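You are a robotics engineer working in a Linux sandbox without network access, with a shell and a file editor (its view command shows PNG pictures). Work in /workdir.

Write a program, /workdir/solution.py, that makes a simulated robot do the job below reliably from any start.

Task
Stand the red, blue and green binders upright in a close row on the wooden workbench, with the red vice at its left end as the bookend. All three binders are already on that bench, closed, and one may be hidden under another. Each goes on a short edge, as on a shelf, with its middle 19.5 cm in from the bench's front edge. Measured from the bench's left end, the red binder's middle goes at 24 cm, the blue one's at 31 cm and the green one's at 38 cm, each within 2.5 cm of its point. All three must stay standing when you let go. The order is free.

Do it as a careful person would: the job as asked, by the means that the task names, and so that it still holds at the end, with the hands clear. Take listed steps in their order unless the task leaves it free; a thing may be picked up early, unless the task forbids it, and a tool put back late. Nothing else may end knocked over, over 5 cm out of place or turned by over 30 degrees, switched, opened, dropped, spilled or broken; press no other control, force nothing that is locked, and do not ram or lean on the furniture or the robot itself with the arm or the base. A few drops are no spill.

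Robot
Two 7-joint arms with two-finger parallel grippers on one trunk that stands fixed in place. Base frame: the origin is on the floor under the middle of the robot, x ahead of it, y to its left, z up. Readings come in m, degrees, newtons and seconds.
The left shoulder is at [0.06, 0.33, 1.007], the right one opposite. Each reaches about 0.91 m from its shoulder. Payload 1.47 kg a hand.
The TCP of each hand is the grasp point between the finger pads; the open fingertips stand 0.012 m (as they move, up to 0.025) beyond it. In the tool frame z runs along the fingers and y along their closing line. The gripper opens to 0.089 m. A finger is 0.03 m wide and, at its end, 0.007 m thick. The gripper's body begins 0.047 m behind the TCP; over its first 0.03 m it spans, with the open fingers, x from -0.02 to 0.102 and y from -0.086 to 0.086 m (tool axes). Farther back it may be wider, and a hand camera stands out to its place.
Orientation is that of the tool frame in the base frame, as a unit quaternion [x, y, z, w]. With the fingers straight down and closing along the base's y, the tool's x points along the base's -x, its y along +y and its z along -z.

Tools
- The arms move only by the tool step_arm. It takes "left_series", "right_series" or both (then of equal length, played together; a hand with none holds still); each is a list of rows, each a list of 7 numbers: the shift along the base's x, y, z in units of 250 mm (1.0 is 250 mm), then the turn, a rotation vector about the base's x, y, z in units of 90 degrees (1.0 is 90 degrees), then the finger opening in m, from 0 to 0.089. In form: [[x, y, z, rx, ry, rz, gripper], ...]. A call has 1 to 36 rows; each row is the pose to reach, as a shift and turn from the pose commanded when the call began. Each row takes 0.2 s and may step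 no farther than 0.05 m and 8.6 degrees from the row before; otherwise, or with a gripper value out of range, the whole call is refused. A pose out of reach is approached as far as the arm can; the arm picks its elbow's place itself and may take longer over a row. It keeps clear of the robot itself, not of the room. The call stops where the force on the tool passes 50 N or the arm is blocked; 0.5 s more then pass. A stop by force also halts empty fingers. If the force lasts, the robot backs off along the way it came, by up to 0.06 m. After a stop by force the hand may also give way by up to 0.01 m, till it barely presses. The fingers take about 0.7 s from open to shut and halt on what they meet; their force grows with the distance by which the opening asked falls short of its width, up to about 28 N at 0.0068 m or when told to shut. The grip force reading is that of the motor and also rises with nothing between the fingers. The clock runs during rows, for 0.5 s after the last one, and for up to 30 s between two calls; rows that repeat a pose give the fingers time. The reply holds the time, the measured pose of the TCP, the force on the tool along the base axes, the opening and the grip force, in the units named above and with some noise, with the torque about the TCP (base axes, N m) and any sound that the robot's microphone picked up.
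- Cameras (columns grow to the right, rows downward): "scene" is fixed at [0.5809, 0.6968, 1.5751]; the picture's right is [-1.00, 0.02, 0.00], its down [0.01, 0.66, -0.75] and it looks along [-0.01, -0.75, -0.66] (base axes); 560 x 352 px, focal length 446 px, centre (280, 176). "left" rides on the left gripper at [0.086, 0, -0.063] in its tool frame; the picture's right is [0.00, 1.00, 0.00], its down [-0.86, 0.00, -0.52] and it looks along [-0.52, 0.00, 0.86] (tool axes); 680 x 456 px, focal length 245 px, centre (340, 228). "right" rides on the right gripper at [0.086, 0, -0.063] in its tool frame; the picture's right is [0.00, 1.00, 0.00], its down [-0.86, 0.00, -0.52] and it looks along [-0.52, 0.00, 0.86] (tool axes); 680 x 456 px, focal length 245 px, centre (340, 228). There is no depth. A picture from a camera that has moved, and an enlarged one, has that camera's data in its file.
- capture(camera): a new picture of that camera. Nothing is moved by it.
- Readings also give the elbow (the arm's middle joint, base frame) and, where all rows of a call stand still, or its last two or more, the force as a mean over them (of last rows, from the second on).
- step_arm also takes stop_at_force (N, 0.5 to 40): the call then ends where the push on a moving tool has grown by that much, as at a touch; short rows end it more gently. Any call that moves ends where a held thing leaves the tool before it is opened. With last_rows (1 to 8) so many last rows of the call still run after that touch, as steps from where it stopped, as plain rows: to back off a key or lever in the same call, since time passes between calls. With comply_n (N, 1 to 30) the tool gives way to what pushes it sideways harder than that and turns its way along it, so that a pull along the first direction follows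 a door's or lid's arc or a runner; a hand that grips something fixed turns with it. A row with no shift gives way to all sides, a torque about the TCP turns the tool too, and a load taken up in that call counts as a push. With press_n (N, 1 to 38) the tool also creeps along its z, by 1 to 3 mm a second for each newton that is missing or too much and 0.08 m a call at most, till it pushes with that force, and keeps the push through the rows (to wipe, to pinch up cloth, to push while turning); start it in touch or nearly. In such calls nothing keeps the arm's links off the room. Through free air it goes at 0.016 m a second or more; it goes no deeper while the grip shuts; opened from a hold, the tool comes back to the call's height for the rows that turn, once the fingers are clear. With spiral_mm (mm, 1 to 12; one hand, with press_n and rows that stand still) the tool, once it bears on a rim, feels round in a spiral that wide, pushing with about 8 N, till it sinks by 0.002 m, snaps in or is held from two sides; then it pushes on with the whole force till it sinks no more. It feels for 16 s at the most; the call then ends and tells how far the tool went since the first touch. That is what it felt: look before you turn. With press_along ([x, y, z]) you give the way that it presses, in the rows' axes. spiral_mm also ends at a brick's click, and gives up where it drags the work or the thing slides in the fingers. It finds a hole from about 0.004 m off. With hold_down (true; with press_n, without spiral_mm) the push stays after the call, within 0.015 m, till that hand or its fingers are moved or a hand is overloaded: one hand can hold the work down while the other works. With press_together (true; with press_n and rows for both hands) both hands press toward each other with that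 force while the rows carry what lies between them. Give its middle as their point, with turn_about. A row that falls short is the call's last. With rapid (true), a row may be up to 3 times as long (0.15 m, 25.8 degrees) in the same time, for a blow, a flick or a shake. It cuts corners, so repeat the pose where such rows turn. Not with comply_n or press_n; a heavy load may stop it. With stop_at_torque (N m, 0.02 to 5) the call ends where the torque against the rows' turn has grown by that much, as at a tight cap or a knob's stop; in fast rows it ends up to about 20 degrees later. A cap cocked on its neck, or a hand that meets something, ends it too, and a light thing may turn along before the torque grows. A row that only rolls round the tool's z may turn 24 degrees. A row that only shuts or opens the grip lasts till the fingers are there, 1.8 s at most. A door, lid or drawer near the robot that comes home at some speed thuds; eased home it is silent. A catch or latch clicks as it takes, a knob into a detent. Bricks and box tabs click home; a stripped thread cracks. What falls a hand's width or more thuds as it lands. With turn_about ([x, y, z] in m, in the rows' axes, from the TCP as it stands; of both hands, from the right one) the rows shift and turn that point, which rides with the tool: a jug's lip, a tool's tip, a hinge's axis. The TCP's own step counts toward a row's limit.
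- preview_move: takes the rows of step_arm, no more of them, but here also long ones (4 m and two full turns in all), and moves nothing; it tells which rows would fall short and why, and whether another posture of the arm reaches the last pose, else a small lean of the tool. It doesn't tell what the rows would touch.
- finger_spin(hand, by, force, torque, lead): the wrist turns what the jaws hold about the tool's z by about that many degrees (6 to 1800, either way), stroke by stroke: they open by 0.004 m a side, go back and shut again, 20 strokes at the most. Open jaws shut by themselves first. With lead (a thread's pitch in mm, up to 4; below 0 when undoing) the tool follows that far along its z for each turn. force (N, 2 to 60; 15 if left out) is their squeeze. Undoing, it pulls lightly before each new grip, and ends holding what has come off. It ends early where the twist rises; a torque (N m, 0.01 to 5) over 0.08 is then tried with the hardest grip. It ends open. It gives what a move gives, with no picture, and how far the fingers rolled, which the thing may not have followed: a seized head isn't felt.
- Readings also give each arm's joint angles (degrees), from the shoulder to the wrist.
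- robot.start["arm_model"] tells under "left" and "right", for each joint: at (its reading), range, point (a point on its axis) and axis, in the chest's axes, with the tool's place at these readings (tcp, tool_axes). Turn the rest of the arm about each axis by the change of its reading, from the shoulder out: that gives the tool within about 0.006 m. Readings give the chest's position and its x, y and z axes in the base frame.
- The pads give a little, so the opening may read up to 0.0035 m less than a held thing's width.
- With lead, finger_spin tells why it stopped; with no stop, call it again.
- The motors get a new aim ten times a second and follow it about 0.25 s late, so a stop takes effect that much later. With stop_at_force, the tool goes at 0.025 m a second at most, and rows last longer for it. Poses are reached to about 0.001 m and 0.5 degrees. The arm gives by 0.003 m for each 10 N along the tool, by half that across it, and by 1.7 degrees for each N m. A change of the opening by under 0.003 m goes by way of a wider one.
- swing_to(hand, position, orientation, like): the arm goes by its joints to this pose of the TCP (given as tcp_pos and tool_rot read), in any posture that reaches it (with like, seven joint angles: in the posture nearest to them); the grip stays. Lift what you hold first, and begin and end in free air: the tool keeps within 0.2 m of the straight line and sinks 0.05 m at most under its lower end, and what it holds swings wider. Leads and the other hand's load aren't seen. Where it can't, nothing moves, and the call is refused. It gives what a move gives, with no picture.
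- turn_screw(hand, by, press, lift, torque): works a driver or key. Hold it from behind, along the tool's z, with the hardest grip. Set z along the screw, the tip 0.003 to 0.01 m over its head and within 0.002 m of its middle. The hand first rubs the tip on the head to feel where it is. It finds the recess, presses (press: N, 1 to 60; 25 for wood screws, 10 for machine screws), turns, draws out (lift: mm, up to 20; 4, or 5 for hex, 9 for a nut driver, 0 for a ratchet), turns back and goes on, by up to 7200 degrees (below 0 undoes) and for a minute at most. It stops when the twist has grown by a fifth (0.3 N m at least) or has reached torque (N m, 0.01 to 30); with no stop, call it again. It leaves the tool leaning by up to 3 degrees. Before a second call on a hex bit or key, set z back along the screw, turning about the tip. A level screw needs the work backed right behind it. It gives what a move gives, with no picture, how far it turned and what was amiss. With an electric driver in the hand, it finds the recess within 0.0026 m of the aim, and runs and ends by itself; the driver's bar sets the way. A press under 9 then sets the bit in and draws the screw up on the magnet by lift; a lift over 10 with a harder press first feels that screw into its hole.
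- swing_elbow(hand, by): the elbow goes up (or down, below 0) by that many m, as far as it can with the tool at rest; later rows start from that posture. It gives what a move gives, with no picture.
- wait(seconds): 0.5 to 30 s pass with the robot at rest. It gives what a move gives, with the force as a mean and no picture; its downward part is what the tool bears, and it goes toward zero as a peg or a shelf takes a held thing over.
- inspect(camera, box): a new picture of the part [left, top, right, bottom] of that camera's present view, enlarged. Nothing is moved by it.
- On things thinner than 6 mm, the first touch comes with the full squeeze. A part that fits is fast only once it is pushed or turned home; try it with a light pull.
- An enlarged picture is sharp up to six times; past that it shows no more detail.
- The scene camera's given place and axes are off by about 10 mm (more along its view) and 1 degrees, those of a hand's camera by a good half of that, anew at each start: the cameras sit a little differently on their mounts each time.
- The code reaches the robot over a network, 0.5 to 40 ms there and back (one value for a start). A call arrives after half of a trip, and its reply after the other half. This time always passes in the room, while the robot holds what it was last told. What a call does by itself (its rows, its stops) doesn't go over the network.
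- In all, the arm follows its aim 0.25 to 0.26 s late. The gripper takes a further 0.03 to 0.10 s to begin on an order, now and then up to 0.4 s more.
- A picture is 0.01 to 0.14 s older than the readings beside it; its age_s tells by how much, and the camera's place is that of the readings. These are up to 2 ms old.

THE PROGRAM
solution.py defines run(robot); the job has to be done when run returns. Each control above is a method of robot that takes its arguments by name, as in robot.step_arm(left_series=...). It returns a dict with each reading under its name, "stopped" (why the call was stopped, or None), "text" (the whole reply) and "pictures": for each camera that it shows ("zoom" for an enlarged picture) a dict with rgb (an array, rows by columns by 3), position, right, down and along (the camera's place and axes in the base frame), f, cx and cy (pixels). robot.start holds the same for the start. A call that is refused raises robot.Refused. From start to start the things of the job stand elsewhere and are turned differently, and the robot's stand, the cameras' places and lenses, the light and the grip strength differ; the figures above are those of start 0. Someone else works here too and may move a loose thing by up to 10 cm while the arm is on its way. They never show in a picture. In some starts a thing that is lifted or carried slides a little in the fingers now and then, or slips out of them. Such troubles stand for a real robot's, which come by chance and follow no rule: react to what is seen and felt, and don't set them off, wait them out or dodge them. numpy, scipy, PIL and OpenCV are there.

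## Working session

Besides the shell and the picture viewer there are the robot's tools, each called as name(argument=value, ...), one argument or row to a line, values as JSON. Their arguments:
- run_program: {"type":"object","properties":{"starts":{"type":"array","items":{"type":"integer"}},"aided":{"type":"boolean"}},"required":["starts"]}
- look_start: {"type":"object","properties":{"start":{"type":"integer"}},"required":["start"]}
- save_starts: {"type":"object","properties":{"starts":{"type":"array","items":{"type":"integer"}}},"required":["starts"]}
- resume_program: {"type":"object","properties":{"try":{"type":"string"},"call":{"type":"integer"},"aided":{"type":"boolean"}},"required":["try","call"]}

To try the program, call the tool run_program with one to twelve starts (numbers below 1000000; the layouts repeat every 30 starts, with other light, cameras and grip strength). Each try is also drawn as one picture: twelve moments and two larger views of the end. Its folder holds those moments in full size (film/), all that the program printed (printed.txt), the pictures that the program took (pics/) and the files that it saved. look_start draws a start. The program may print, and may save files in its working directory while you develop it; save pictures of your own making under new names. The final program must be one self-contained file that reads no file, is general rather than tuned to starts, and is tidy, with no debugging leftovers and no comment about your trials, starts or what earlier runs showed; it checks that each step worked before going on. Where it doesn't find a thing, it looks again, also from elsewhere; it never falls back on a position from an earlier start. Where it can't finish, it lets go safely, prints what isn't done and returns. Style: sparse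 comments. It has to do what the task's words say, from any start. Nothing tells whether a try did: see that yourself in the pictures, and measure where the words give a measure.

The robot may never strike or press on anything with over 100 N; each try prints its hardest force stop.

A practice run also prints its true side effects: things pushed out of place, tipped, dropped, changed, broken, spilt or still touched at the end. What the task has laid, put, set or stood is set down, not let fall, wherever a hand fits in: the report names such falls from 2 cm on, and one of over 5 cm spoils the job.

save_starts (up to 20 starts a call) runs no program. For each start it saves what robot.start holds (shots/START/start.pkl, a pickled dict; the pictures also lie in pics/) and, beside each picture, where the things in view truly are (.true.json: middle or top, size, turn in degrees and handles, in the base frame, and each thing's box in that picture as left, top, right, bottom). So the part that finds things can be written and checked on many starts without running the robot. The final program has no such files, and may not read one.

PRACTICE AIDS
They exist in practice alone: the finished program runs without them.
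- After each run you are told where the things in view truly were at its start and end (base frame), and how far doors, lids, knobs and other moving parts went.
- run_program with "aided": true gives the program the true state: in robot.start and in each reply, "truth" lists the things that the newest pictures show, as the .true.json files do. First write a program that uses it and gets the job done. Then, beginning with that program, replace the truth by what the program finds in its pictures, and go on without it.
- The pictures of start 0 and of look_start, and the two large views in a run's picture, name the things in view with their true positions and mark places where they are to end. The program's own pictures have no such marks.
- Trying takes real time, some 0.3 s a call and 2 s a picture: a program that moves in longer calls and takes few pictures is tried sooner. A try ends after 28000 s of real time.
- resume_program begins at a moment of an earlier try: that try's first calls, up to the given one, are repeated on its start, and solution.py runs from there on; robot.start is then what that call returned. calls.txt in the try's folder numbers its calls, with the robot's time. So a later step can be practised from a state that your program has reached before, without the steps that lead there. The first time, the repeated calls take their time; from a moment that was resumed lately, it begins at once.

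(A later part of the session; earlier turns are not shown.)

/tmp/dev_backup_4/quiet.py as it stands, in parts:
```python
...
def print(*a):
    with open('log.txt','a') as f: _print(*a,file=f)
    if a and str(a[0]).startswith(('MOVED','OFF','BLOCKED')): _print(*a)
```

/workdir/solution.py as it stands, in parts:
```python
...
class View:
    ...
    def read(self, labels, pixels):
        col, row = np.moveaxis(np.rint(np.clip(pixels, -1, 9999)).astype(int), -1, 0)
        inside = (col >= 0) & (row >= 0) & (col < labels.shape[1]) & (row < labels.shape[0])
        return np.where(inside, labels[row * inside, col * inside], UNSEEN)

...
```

run_program(
  starts=[510013,547126,584237,621349,658462,695574,732685,769796,806908,844019,881234,923457],
)

```text
start 510013: the program ran to its end; ended at 230 s after 119 calls; force stops 0; side effects: none; picture: runs/045_start510013/film.png
truly, at the start (base frame, m): report binder middle [0.6, 0.08, 0.925], turned 26.0 degrees; fitting bench top top [0.855, -0.35, 0.9], turned -90.0 degrees; report binder middle [0.59, -0.205, 0.975], turned 50.0 degrees; report binder middle [0.6, -0.215, 0.925], turned 20.0 degrees; vice screw bar middle [0.45, 0.31, 0.946], turned to -0.0 degrees (shut 0.0, open 200.0); vice jaw middle [0.524, 0.31, 0.97], slid to -0.0 (shut 0.0, open 0.08)
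truly, at the end (base frame, m): report binder middle [0.726, 0.165, 1.045], turned 90.0 degrees; fitting bench top top [0.855, -0.35, 0.9], turned -90.0 degrees; report binder middle [0.73, 0.09, 1.045], turned 90.0 degrees; report binder middle [0.726, 0.015, 1.045], turned 90.0 degrees; vice jaw middle [0.524, 0.31, 0.97], slid to -0.0 (shut 0.0, open 0.08); vice screw bar middle [0.45, 0.31, 0.946], turned to -0.0 degrees (shut 0.0, open 200.0)
truly, parts that move: vice screw bar turns from 0 (shut) to 200 (open) degrees: -0 at the start, -0 to -0 on the way, -0 at the end; vice jaw slides from 0 (shut) to 80 (open) mm: -0 at the start, -0 to -0 on the way, -0 at the end
All three binders stand in their places.

start 547126: the program ran to its end; ended at 230 s after 119 calls; force stops 0; side effects: none; picture: runs/045_start547126/film.png
truly, at the start (base frame, m): report binder middle [0.55, 0.13, 0.925], turned 26.0 degrees; fitting bench top top [0.805, -0.3, 0.9], turned -90.0 degrees; report binder middle [0.54, -0.155, 0.975], turned 50.0 degrees; report binder middle [0.55, -0.165, 0.925], turned 20.0 degrees; vice screw bar middle [0.4, 0.36, 0.946], turned to -0.0 degrees (shut 0.0, open 200.0); vice jaw middle [0.474, 0.36, 0.97], slid to -0.0 (shut 0.0, open 0.08)
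truly, at the end (base frame, m): report binder middle [0.677, 0.216, 1.045], turned 90.0 degrees; fitting bench top top [0.805, -0.3, 0.9], turned -90.0 degrees; report binder middle [0.676, 0.141, 1.045], turned 90.0 degrees; report binder middle [0.672, 0.066, 1.045], turned 90.0 degrees; vice jaw middle [0.474, 0.36, 0.97], slid to -0.0 (shut 0.0, open 0.08); vice screw bar middle [0.4, 0.36, 0.946], turned to -0.0 degrees (shut 0.0, open 200.0)
truly, parts that move: vice screw bar turns from 0 (shut) to 200 (open) degrees: -0 at the start, -0 to -0 on the way, -0 at the end; vice jaw slides from 0 (shut) to 80 (open) mm: -0 at the start, -0 to -0 on the way, -0 at the end
All three binders stand in their places.

start 584237: the program ran to its end; ended at 224 s after 112 calls; force stops 0; side effects: none; picture: runs/045_start584237/film.png
truly, at the start (base frame, m): report binder middle [0.6, 0.18, 0.925], turned 26.0 degrees; fitting bench top top [0.855, -0.25, 0.9], turned -90.0 degrees; report binder middle [0.59, -0.105, 0.975], turned 50.0 degrees; report binder middle [0.6, -0.115, 0.925], turned 20.0 degrees; vice screw bar middle [0.45, 0.41, 0.946], turned to -0.0 degrees (shut 0.0, open 200.0); vice jaw middle [0.525, 0.41, 0.97], slid to -0.0 (shut 0.0, open 0.08)
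truly, at the end (base frame, m): report binder middle [0.723, 0.263, 1.045], turned 91.0 degrees; fitting bench top top [0.855, -0.25, 0.9], turned -90.0 degrees; report binder middle [0.726, 0.189, 1.045], turned 90.0 degrees; report binder middle [0.726, 0.112, 1.045], turned 90.0 degrees; vice jaw middle [0.525, 0.41, 0.97], slid to -0.0 (shut 0.0, open 0.08); vice screw bar middle [0.45, 0.41, 0.946], turned to -0.0 degrees (shut 0.0, open 200.0)
truly, parts that move: vice screw bar turns from 0 (shut) to 200 (open) degrees: -0 at the start, -0 to -0 on the way, -0 at the end; vice jaw slides from 0 (shut) to 80 (open) mm: -0 at the start, -0 to -0 on the way, -0 at the end
All three binders stand in their places.

start 621349: the program ran to its end; ended at 232 s after 118 calls; force stops 0; side effects: none; picture: runs/045_start621349/film.png
truly, at the start (base frame, m): report binder middle [0.65, 0.13, 0.925], turned 26.0 degrees; fitting bench top top [0.905, -0.3, 0.9], turned -90.0 degrees; report binder middle [0.64, -0.155, 0.975], turned 50.0 degrees; report binder middle [0.65, -0.165, 0.925], turned 20.0 degrees; vice screw bar middle [0.5, 0.36, 0.946], turned to -0.0 degrees (shut 0.0, open 200.0); vice jaw middle [0.574, 0.36, 0.97], slid to -0.0 (shut 0.0, open 0.08)
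truly, at the end (base frame, m): report binder middle [0.775, 0.214, 1.045], turned 90.0 degrees; fitting bench top top [0.905, -0.3, 0.9], turned -90.0 degrees; report binder middle [0.774, 0.139, 1.045], turned 90.0 degrees; report binder middle [0.775, 0.063, 1.045], turned 90.0 degrees; vice jaw middle [0.574, 0.36, 0.97], slid to -0.0 (shut 0.0, open 0.08); vice screw bar middle [0.5, 0.36, 0.946], turned to -0.0 degrees (shut 0.0, open 200.0)
truly, parts that move: vice screw bar turns from 0 (shut) to 200 (open) degrees: -0 at the start, -0 to -0 on the way, -0 at the end; vice jaw slides from 0 (shut) to 80 (open) mm: -0 at the start, -0 to -0 on the way, -0 at the end
All three binders stand in their places.

start 658462: the program ran to its end; ended at 221 s after 116 calls; force stops 0; side effects: none; picture: runs/045_start658462/film.png
truly, at the start (base frame, m): report binder middle [0.55, 0.08, 0.925], turned 26.0 degrees; fitting bench top top [0.805, -0.35, 0.9], turned -90.0 degrees; report binder middle [0.54, -0.205, 0.975], turned 50.0 degrees; report binder middle [0.55, -0.215, 0.925], turned 20.0 degrees; vice jaw middle [0.474, 0.31, 0.97], slid to -0.0 (shut 0.0, open 0.08); vice screw bar middle [0.4, 0.31, 0.946], turned to -0.0 degrees (shut 0.0, open 200.0)
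truly, at the end (base frame, m): report binder middle [0.674, 0.166, 1.045], turned 90.0 degrees; fitting bench top top [0.805, -0.35, 0.9], turned -90.0 degrees; report binder middle [0.671, 0.092, 1.045], turned 90.0 degrees; report binder middle [0.675, 0.015, 1.045], turned 90.0 degrees; vice jaw middle [0.474, 0.31, 0.97], slid to -0.0 (shut 0.0, open 0.08); vice screw bar middle [0.4, 0.31, 0.946], turned to -0.0 degrees (shut 0.0, open 200.0)
truly, parts that move: vice jaw slides from 0 (shut) to 80 (open) mm: -0 at the start, -0 to -0 on the way, -0 at the end; vice screw bar turns from 0 (shut) to 200 (open) degrees: -0 at the start, -0 to -0 on the way, -0 at the end
All three binders stand in their places.

start 695574: the program ran to its end; ended at 233 s after 122 calls; force stops 0; side effects: none; picture: runs/045_start695574/film.png
truly, at the start (base frame, m): report binder middle [0.55, 0.18, 0.925], turned 26.0 degrees; fitting bench top top [0.805, -0.25, 0.9], turned -90.0 degrees; report binder middle [0.54, -0.105, 0.975], turned 50.0 degrees; report binder middle [0.55, -0.115, 0.925], turned 20.0 degrees; vice screw bar middle [0.4, 0.41, 0.946], turned to -0.0 degrees (shut 0.0, open 200.0); vice jaw middle [0.475, 0.41, 0.97], slid to -0.0 (shut 0.0, open 0.08)
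truly, at the end (base frame, m): report binder middle [0.676, 0.261, 1.045], turned 89.0 degrees; fitting bench top top [0.805, -0.25, 0.9], turned -90.0 degrees; report binder middle [0.67, 0.187, 1.045], turned 89.0 degrees; report binder middle [0.678, 0.111, 1.045], turned 90.0 degrees; vice jaw middle [0.475, 0.41, 0.97], slid to -0.0 (shut 0.0, open 0.08); vice screw bar middle [0.4, 0.41, 0.946], turned to -0.0 degrees (shut 0.0, open 200.0)
truly, parts that move: vice screw bar turns from 0 (shut) to 200 (open) degrees: -0 at the start, -0 to -0 on the way, -0 at the end; vice jaw slides from 0 (shut) to 80 (open) mm: -0 at the start, -0 to -0 on the way, -0 at the end
All three binders stand in their places.

start 732685: the program ran to its end; ended at 223 s after 113 calls; force stops 0; side effects: none; picture: runs/045_start732685/film.png
truly, at the start (base frame, m): report binder middle [0.55, 0.13, 0.925], turned 26.0 degrees; fitting bench top top [0.805, -0.3, 0.9], turned -90.0 degrees; report binder middle [0.54, -0.155, 0.975], turned 50.0 degrees; report binder middle [0.55, -0.165, 0.925], turned 20.0 degrees; vice screw bar middle [0.4, 0.36, 0.946], turned to -0.0 degrees (shut 0.0, open 200.0); vice jaw middle [0.474, 0.36, 0.97], slid to -0.0 (shut 0.0, open 0.08)
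truly, at the end (base frame, m): report binder middle [0.677, 0.214, 1.045], turned 90.0 degrees; fitting bench top top [0.805, -0.3, 0.9], turned -90.0 degrees; report binder middle [0.672, 0.142, 1.045], turned 90.0 degrees; report binder middle [0.675, 0.067, 1.045], turned 90.0 degrees; vice jaw middle [0.474, 0.36, 0.97], slid to -0.0 (shut 0.0, open 0.08); vice screw bar middle [0.4, 0.36, 0.946], turned to -0.0 degrees (shut 0.0, open 200.0)
truly, parts that move: vice screw bar turns from 0 (shut) to 200 (open) degrees: -0 at the start, -0 to -0 on the way, -0 at the end; vice jaw slides from 0 (shut) to 80 (open) mm: -0 at the start, -0 to -0 on the way, -0 at the end
All three binders stand in their places.

start 769796: the program ran to its end; ended at 230 s after 118 calls; force stops 0; side effects: none; picture: runs/045_start769796/film.png
truly, at the start (base frame, m): report binder middle [0.6, 0.18, 0.925], turned 26.0 degrees; fitting bench top top [0.855, -0.25, 0.9], turned -90.0 degrees; report binder middle [0.59, -0.105, 0.975], turned 50.0 degrees; report binder middle [0.6, -0.115, 0.925], turned 20.0 degrees; vice screw bar middle [0.45, 0.41, 0.946], turned to -0.0 degrees (shut 0.0, open 200.0); vice jaw middle [0.525, 0.41, 0.97], slid to -0.0 (shut 0.0, open 0.08)
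truly, at the end (base frame, m): report binder middle [0.717, 0.262, 1.045], turned 89.0 degrees; fitting bench top top [0.855, -0.25, 0.9], turned -90.0 degrees; report binder middle [0.722, 0.188, 1.045], turned 89.0 degrees; report binder middle [0.725, 0.114, 1.045], turned 90.0 degrees; vice jaw middle [0.525, 0.41, 0.97], slid to -0.0 (shut 0.0, open 0.08); vice screw bar middle [0.45, 0.41, 0.946], turned to -0.0 degrees (shut 0.0, open 200.0)
truly, parts that move: vice screw bar turns from 0 (shut) to 200 (open) degrees: -0 at the start, -0 to -0 on the way, -0 at the end; vice jaw slides from 0 (shut) to 80 (open) mm: -0 at the start, -0 to -0 on the way, -0 at the end
All three binders stand in their places.

start 806908: the program ran to its end; ended at 236 s after 123 calls; force stops 0; side effects: none; picture: runs/045_start806908/film.png
truly, at the start (base frame, m): report binder middle [0.55, 0.13, 0.925], turned 26.0 degrees; fitting bench top top [0.805, -0.3, 0.9], turned -90.0 degrees; report binder middle [0.54, -0.155, 0.975], turned 50.0 degrees; report binder middle [0.55, -0.165, 0.925], turned 20.0 degrees; vice screw bar middle [0.4, 0.36, 0.946], turned to -0.0 degrees (shut 0.0, open 200.0); vice jaw middle [0.475, 0.36, 0.97], slid to -0.0 (shut 0.0, open 0.08)
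truly, at the end (base frame, m): report binder middle [0.672, 0.215, 1.045], turned 90.0 degrees; fitting bench top top [0.805, -0.3, 0.9], turned -90.0 degrees; report binder middle [0.67, 0.138, 1.045], turned 90.0 degrees; report binder middle [0.672, 0.064, 1.045], turned 91.0 degrees; vice jaw middle [0.475, 0.36, 0.97], slid to -0.0 (shut 0.0, open 0.08); vice screw bar middle [0.4, 0.36, 0.946], turned to -0.0 degrees (shut 0.0, open 200.0)
truly, parts that move: vice screw bar turns from 0 (shut) to 200 (open) degrees: -0 at the start, -0 to -0 on the way, -0 at the end; vice jaw slides from 0 (shut) to 80 (open) mm: -0 at the start, -0 to -0 on the way, -0 at the end
All three binders stand in their places.

start 844019: the program ran to its end; ended at 225 s after 112 calls; force stops 0; side effects: none; picture: runs/045_start844019/film.png
truly, at the start (base frame, m): report binder middle [0.6, 0.08, 0.925], turned 26.0 degrees; fitting bench top top [0.855, -0.35, 0.9], turned -90.0 degrees; report binder middle [0.59, -0.205, 0.975], turned 50.0 degrees; report binder middle [0.6, -0.215, 0.925], turned 20.0 degrees; vice screw bar middle [0.45, 0.31, 0.946], turned to -0.0 degrees (shut 0.0, open 200.0); vice jaw middle [0.524, 0.31, 0.97], slid to -0.0 (shut 0.0, open 0.08)
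truly, at the end (base frame, m): report binder middle [0.725, 0.161, 1.045], turned 90.0 degrees; fitting bench top top [0.855, -0.35, 0.9], turned -90.0 degrees; report binder middle [0.723, 0.089, 1.045], turned 91.0 degrees; report binder middle [0.726, 0.01, 1.045], turned 89.0 degrees; vice jaw middle [0.524, 0.31, 0.97], slid to -0.0 (shut 0.0, open 0.08); vice screw bar middle [0.45, 0.31, 0.946], turned to -0.0 degrees (shut 0.0, open 200.0)
truly, parts that move: vice screw bar turns from 0 (shut) to 200 (open) degrees: -0 at the start, -0 to -0 on the way, -0 at the end; vice jaw slides from 0 (shut) to 80 (open) mm: -0 at the start, -0 to -0 on the way, -0 at the end
All three binders stand in their places.

start 881234: the program ran to its end; ended at 224 s after 115 calls; force stops 0; side effects: none; picture: runs/045_start881234/film.png
truly, at the start (base frame, m): report binder middle [0.6, 0.13, 0.925], turned 26.0 degrees; fitting bench top top [0.855, -0.3, 0.9], turned -90.0 degrees; report binder middle [0.59, -0.155, 0.975], turned 50.0 degrees; report binder middle [0.6, -0.165, 0.925], turned 20.0 degrees; vice screw bar middle [0.45, 0.36, 0.946], turned to -0.0 degrees (shut 0.0, open 200.0); vice jaw middle [0.524, 0.36, 0.97], slid to -0.0 (shut 0.0, open 0.08)
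truly, at the end (base frame, m): report binder middle [0.724, 0.214, 1.045], turned 90.0 degrees; fitting bench top top [0.855, -0.3, 0.9], turned -90.0 degrees; report binder middle [0.723, 0.139, 1.045], turned 89.0 degrees; report binder middle [0.726, 0.064, 1.045], turned 90.0 degrees; vice jaw middle [0.524, 0.36, 0.97], slid to -0.0 (shut 0.0, open 0.08); vice screw bar middle [0.45, 0.36, 0.946], turned to -0.0 degrees (shut 0.0, open 200.0)
truly, parts that move: vice screw bar turns from 0 (shut) to 200 (open) degrees: -0 at the start, -0 to -0 on the way, -0 at the end; vice jaw slides from 0 (shut) to 80 (open) mm: -0 at the start, -0 to -0 on the way, -0 at the end
All three binders stand in their places.

start 923457: the program ran to its end; ended at 327 s after 178 calls; force stops 0; side effects: none; picture: runs/045_start923457/film.png
truly, at the start (base frame, m): report binder middle [0.6, 0.13, 0.925], turned 26.0 degrees; fitting bench top top [0.855, -0.3, 0.9], turned -90.0 degrees; report binder middle [0.59, -0.155, 0.975], turned 50.0 degrees; report binder middle [0.6, -0.165, 0.925], turned 20.0 degrees; vice screw bar middle [0.45, 0.36, 0.946], turned to -0.0 degrees (shut 0.0, open 200.0); vice jaw middle [0.524, 0.36, 0.97], slid to -0.0 (shut 0.0, open 0.08)
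truly, at the end (base frame, m): report binder middle [0.724, 0.216, 1.045], turned 90.0 degrees; fitting bench top top [0.855, -0.3, 0.9], turned -90.0 degrees; report binder middle [0.724, 0.143, 1.045], turned 90.0 degrees; report binder middle [0.724, 0.065, 1.045], turned 90.0 degrees; vice jaw middle [0.524, 0.36, 0.97], slid to -0.0 (shut 0.0, open 0.08); vice screw bar middle [0.45, 0.36, 0.946], turned to -0.0 degrees (shut 0.0, open 200.0)
truly, parts that move: vice screw bar turns from 0 (shut) to 200 (open) degrees: -0 at the start, -0 to -0 on the way, -0 at the end; vice jaw slides from 0 (shut) to 80 (open) mm: -0 at the start, -0 to -0 on the way, -0 at the end
Trouble with the red binder: it has shifted in the fingers
Trouble with the red binder: it has shifted in the fingers
All three binders stand in their places.
```

View /workdir/runs/045_start923457/film.png

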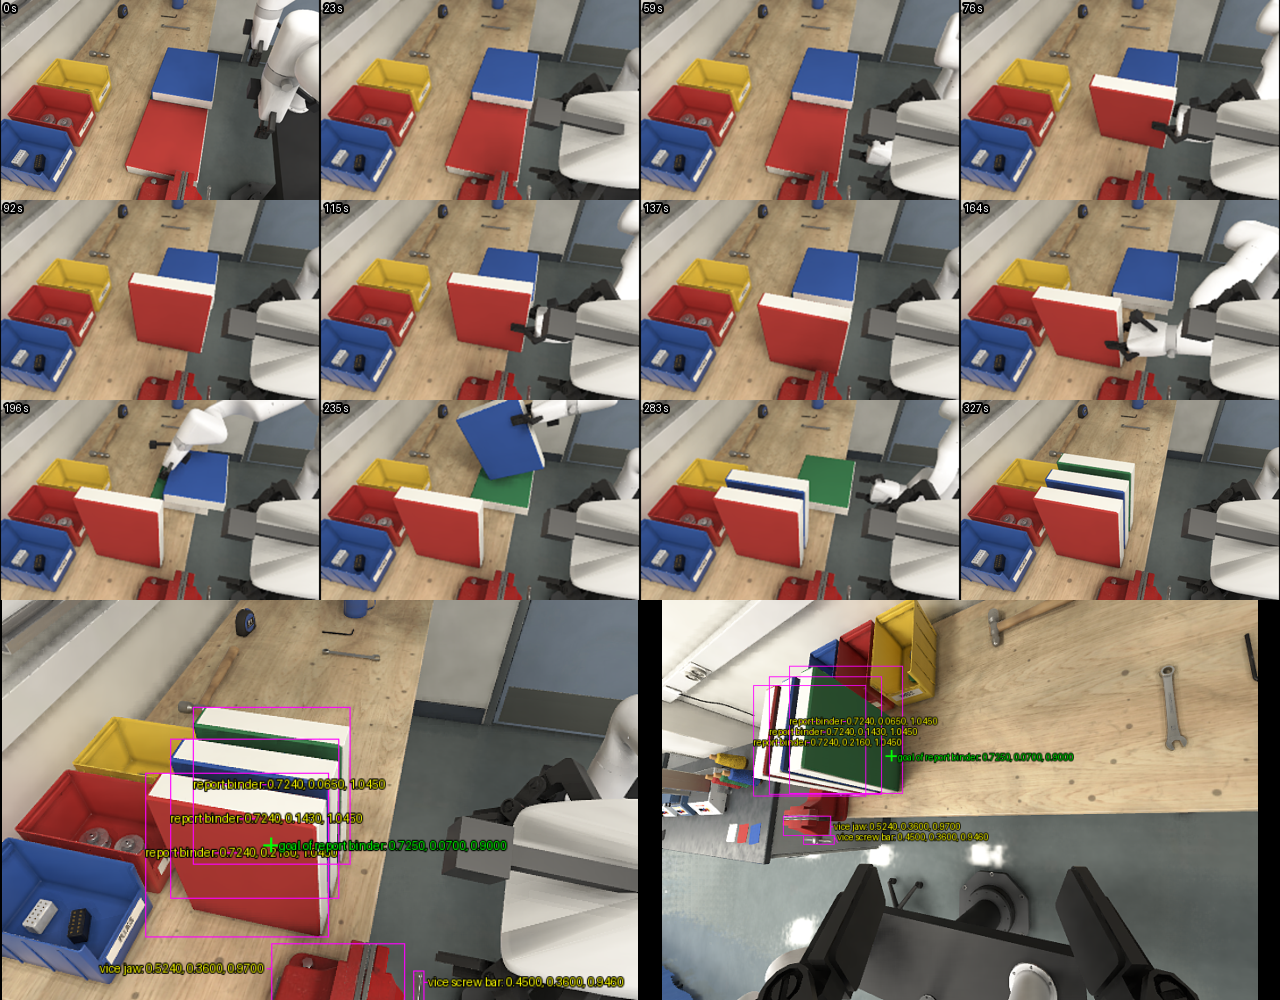

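```bash
cd /workdir; cmp solution.py runs/045_start923457/solution.py && echo "same as last run"; awk 'length>120' solution.py | wc -l; grep -n "open(\|pickle\|truth\|log(\|import " solution.py; grep -n "#" solution.py | wc -l; grep -n -i "start [0-9]\|trial\|earlier\|debug\|todo" solution.py; python3 - <<'EOF'
import ast,re
src=open('solution.py').read(); t=ast.parse(src)
names=[n.name for n in ast.walk(t) if isinstance(n,(ast.FunctionDef,ast.ClassDef))]+[x.id for n in t.body if isinstance(n,ast.Assign) for tg in n.targets for x in ast.walk(tg) if isinstance(x,ast.Name)]
print('unused:',[n for n in set(names) if len(re.findall(r'\b'+n+r'\b',src))<2])
EOF
```

```text
same as last run
0
7:import itertools
8:from collections import Counter
9:from dataclasses import dataclass
11:import cv2
12:import numpy as np
13:from numpy.linalg import inv, norm
14:from scipy.ndimage import map_coordinates
15:from scipy.optimize import least_squares
16:from scipy.spatial.transform import Rotation
194:        counts, ticks, _ = np.histogram2d(*np.log(colours[:, ::2] / colours[:, 1:2]).T, 140, [(-0.7, 0.7)] * 2)
21
unused: []
```

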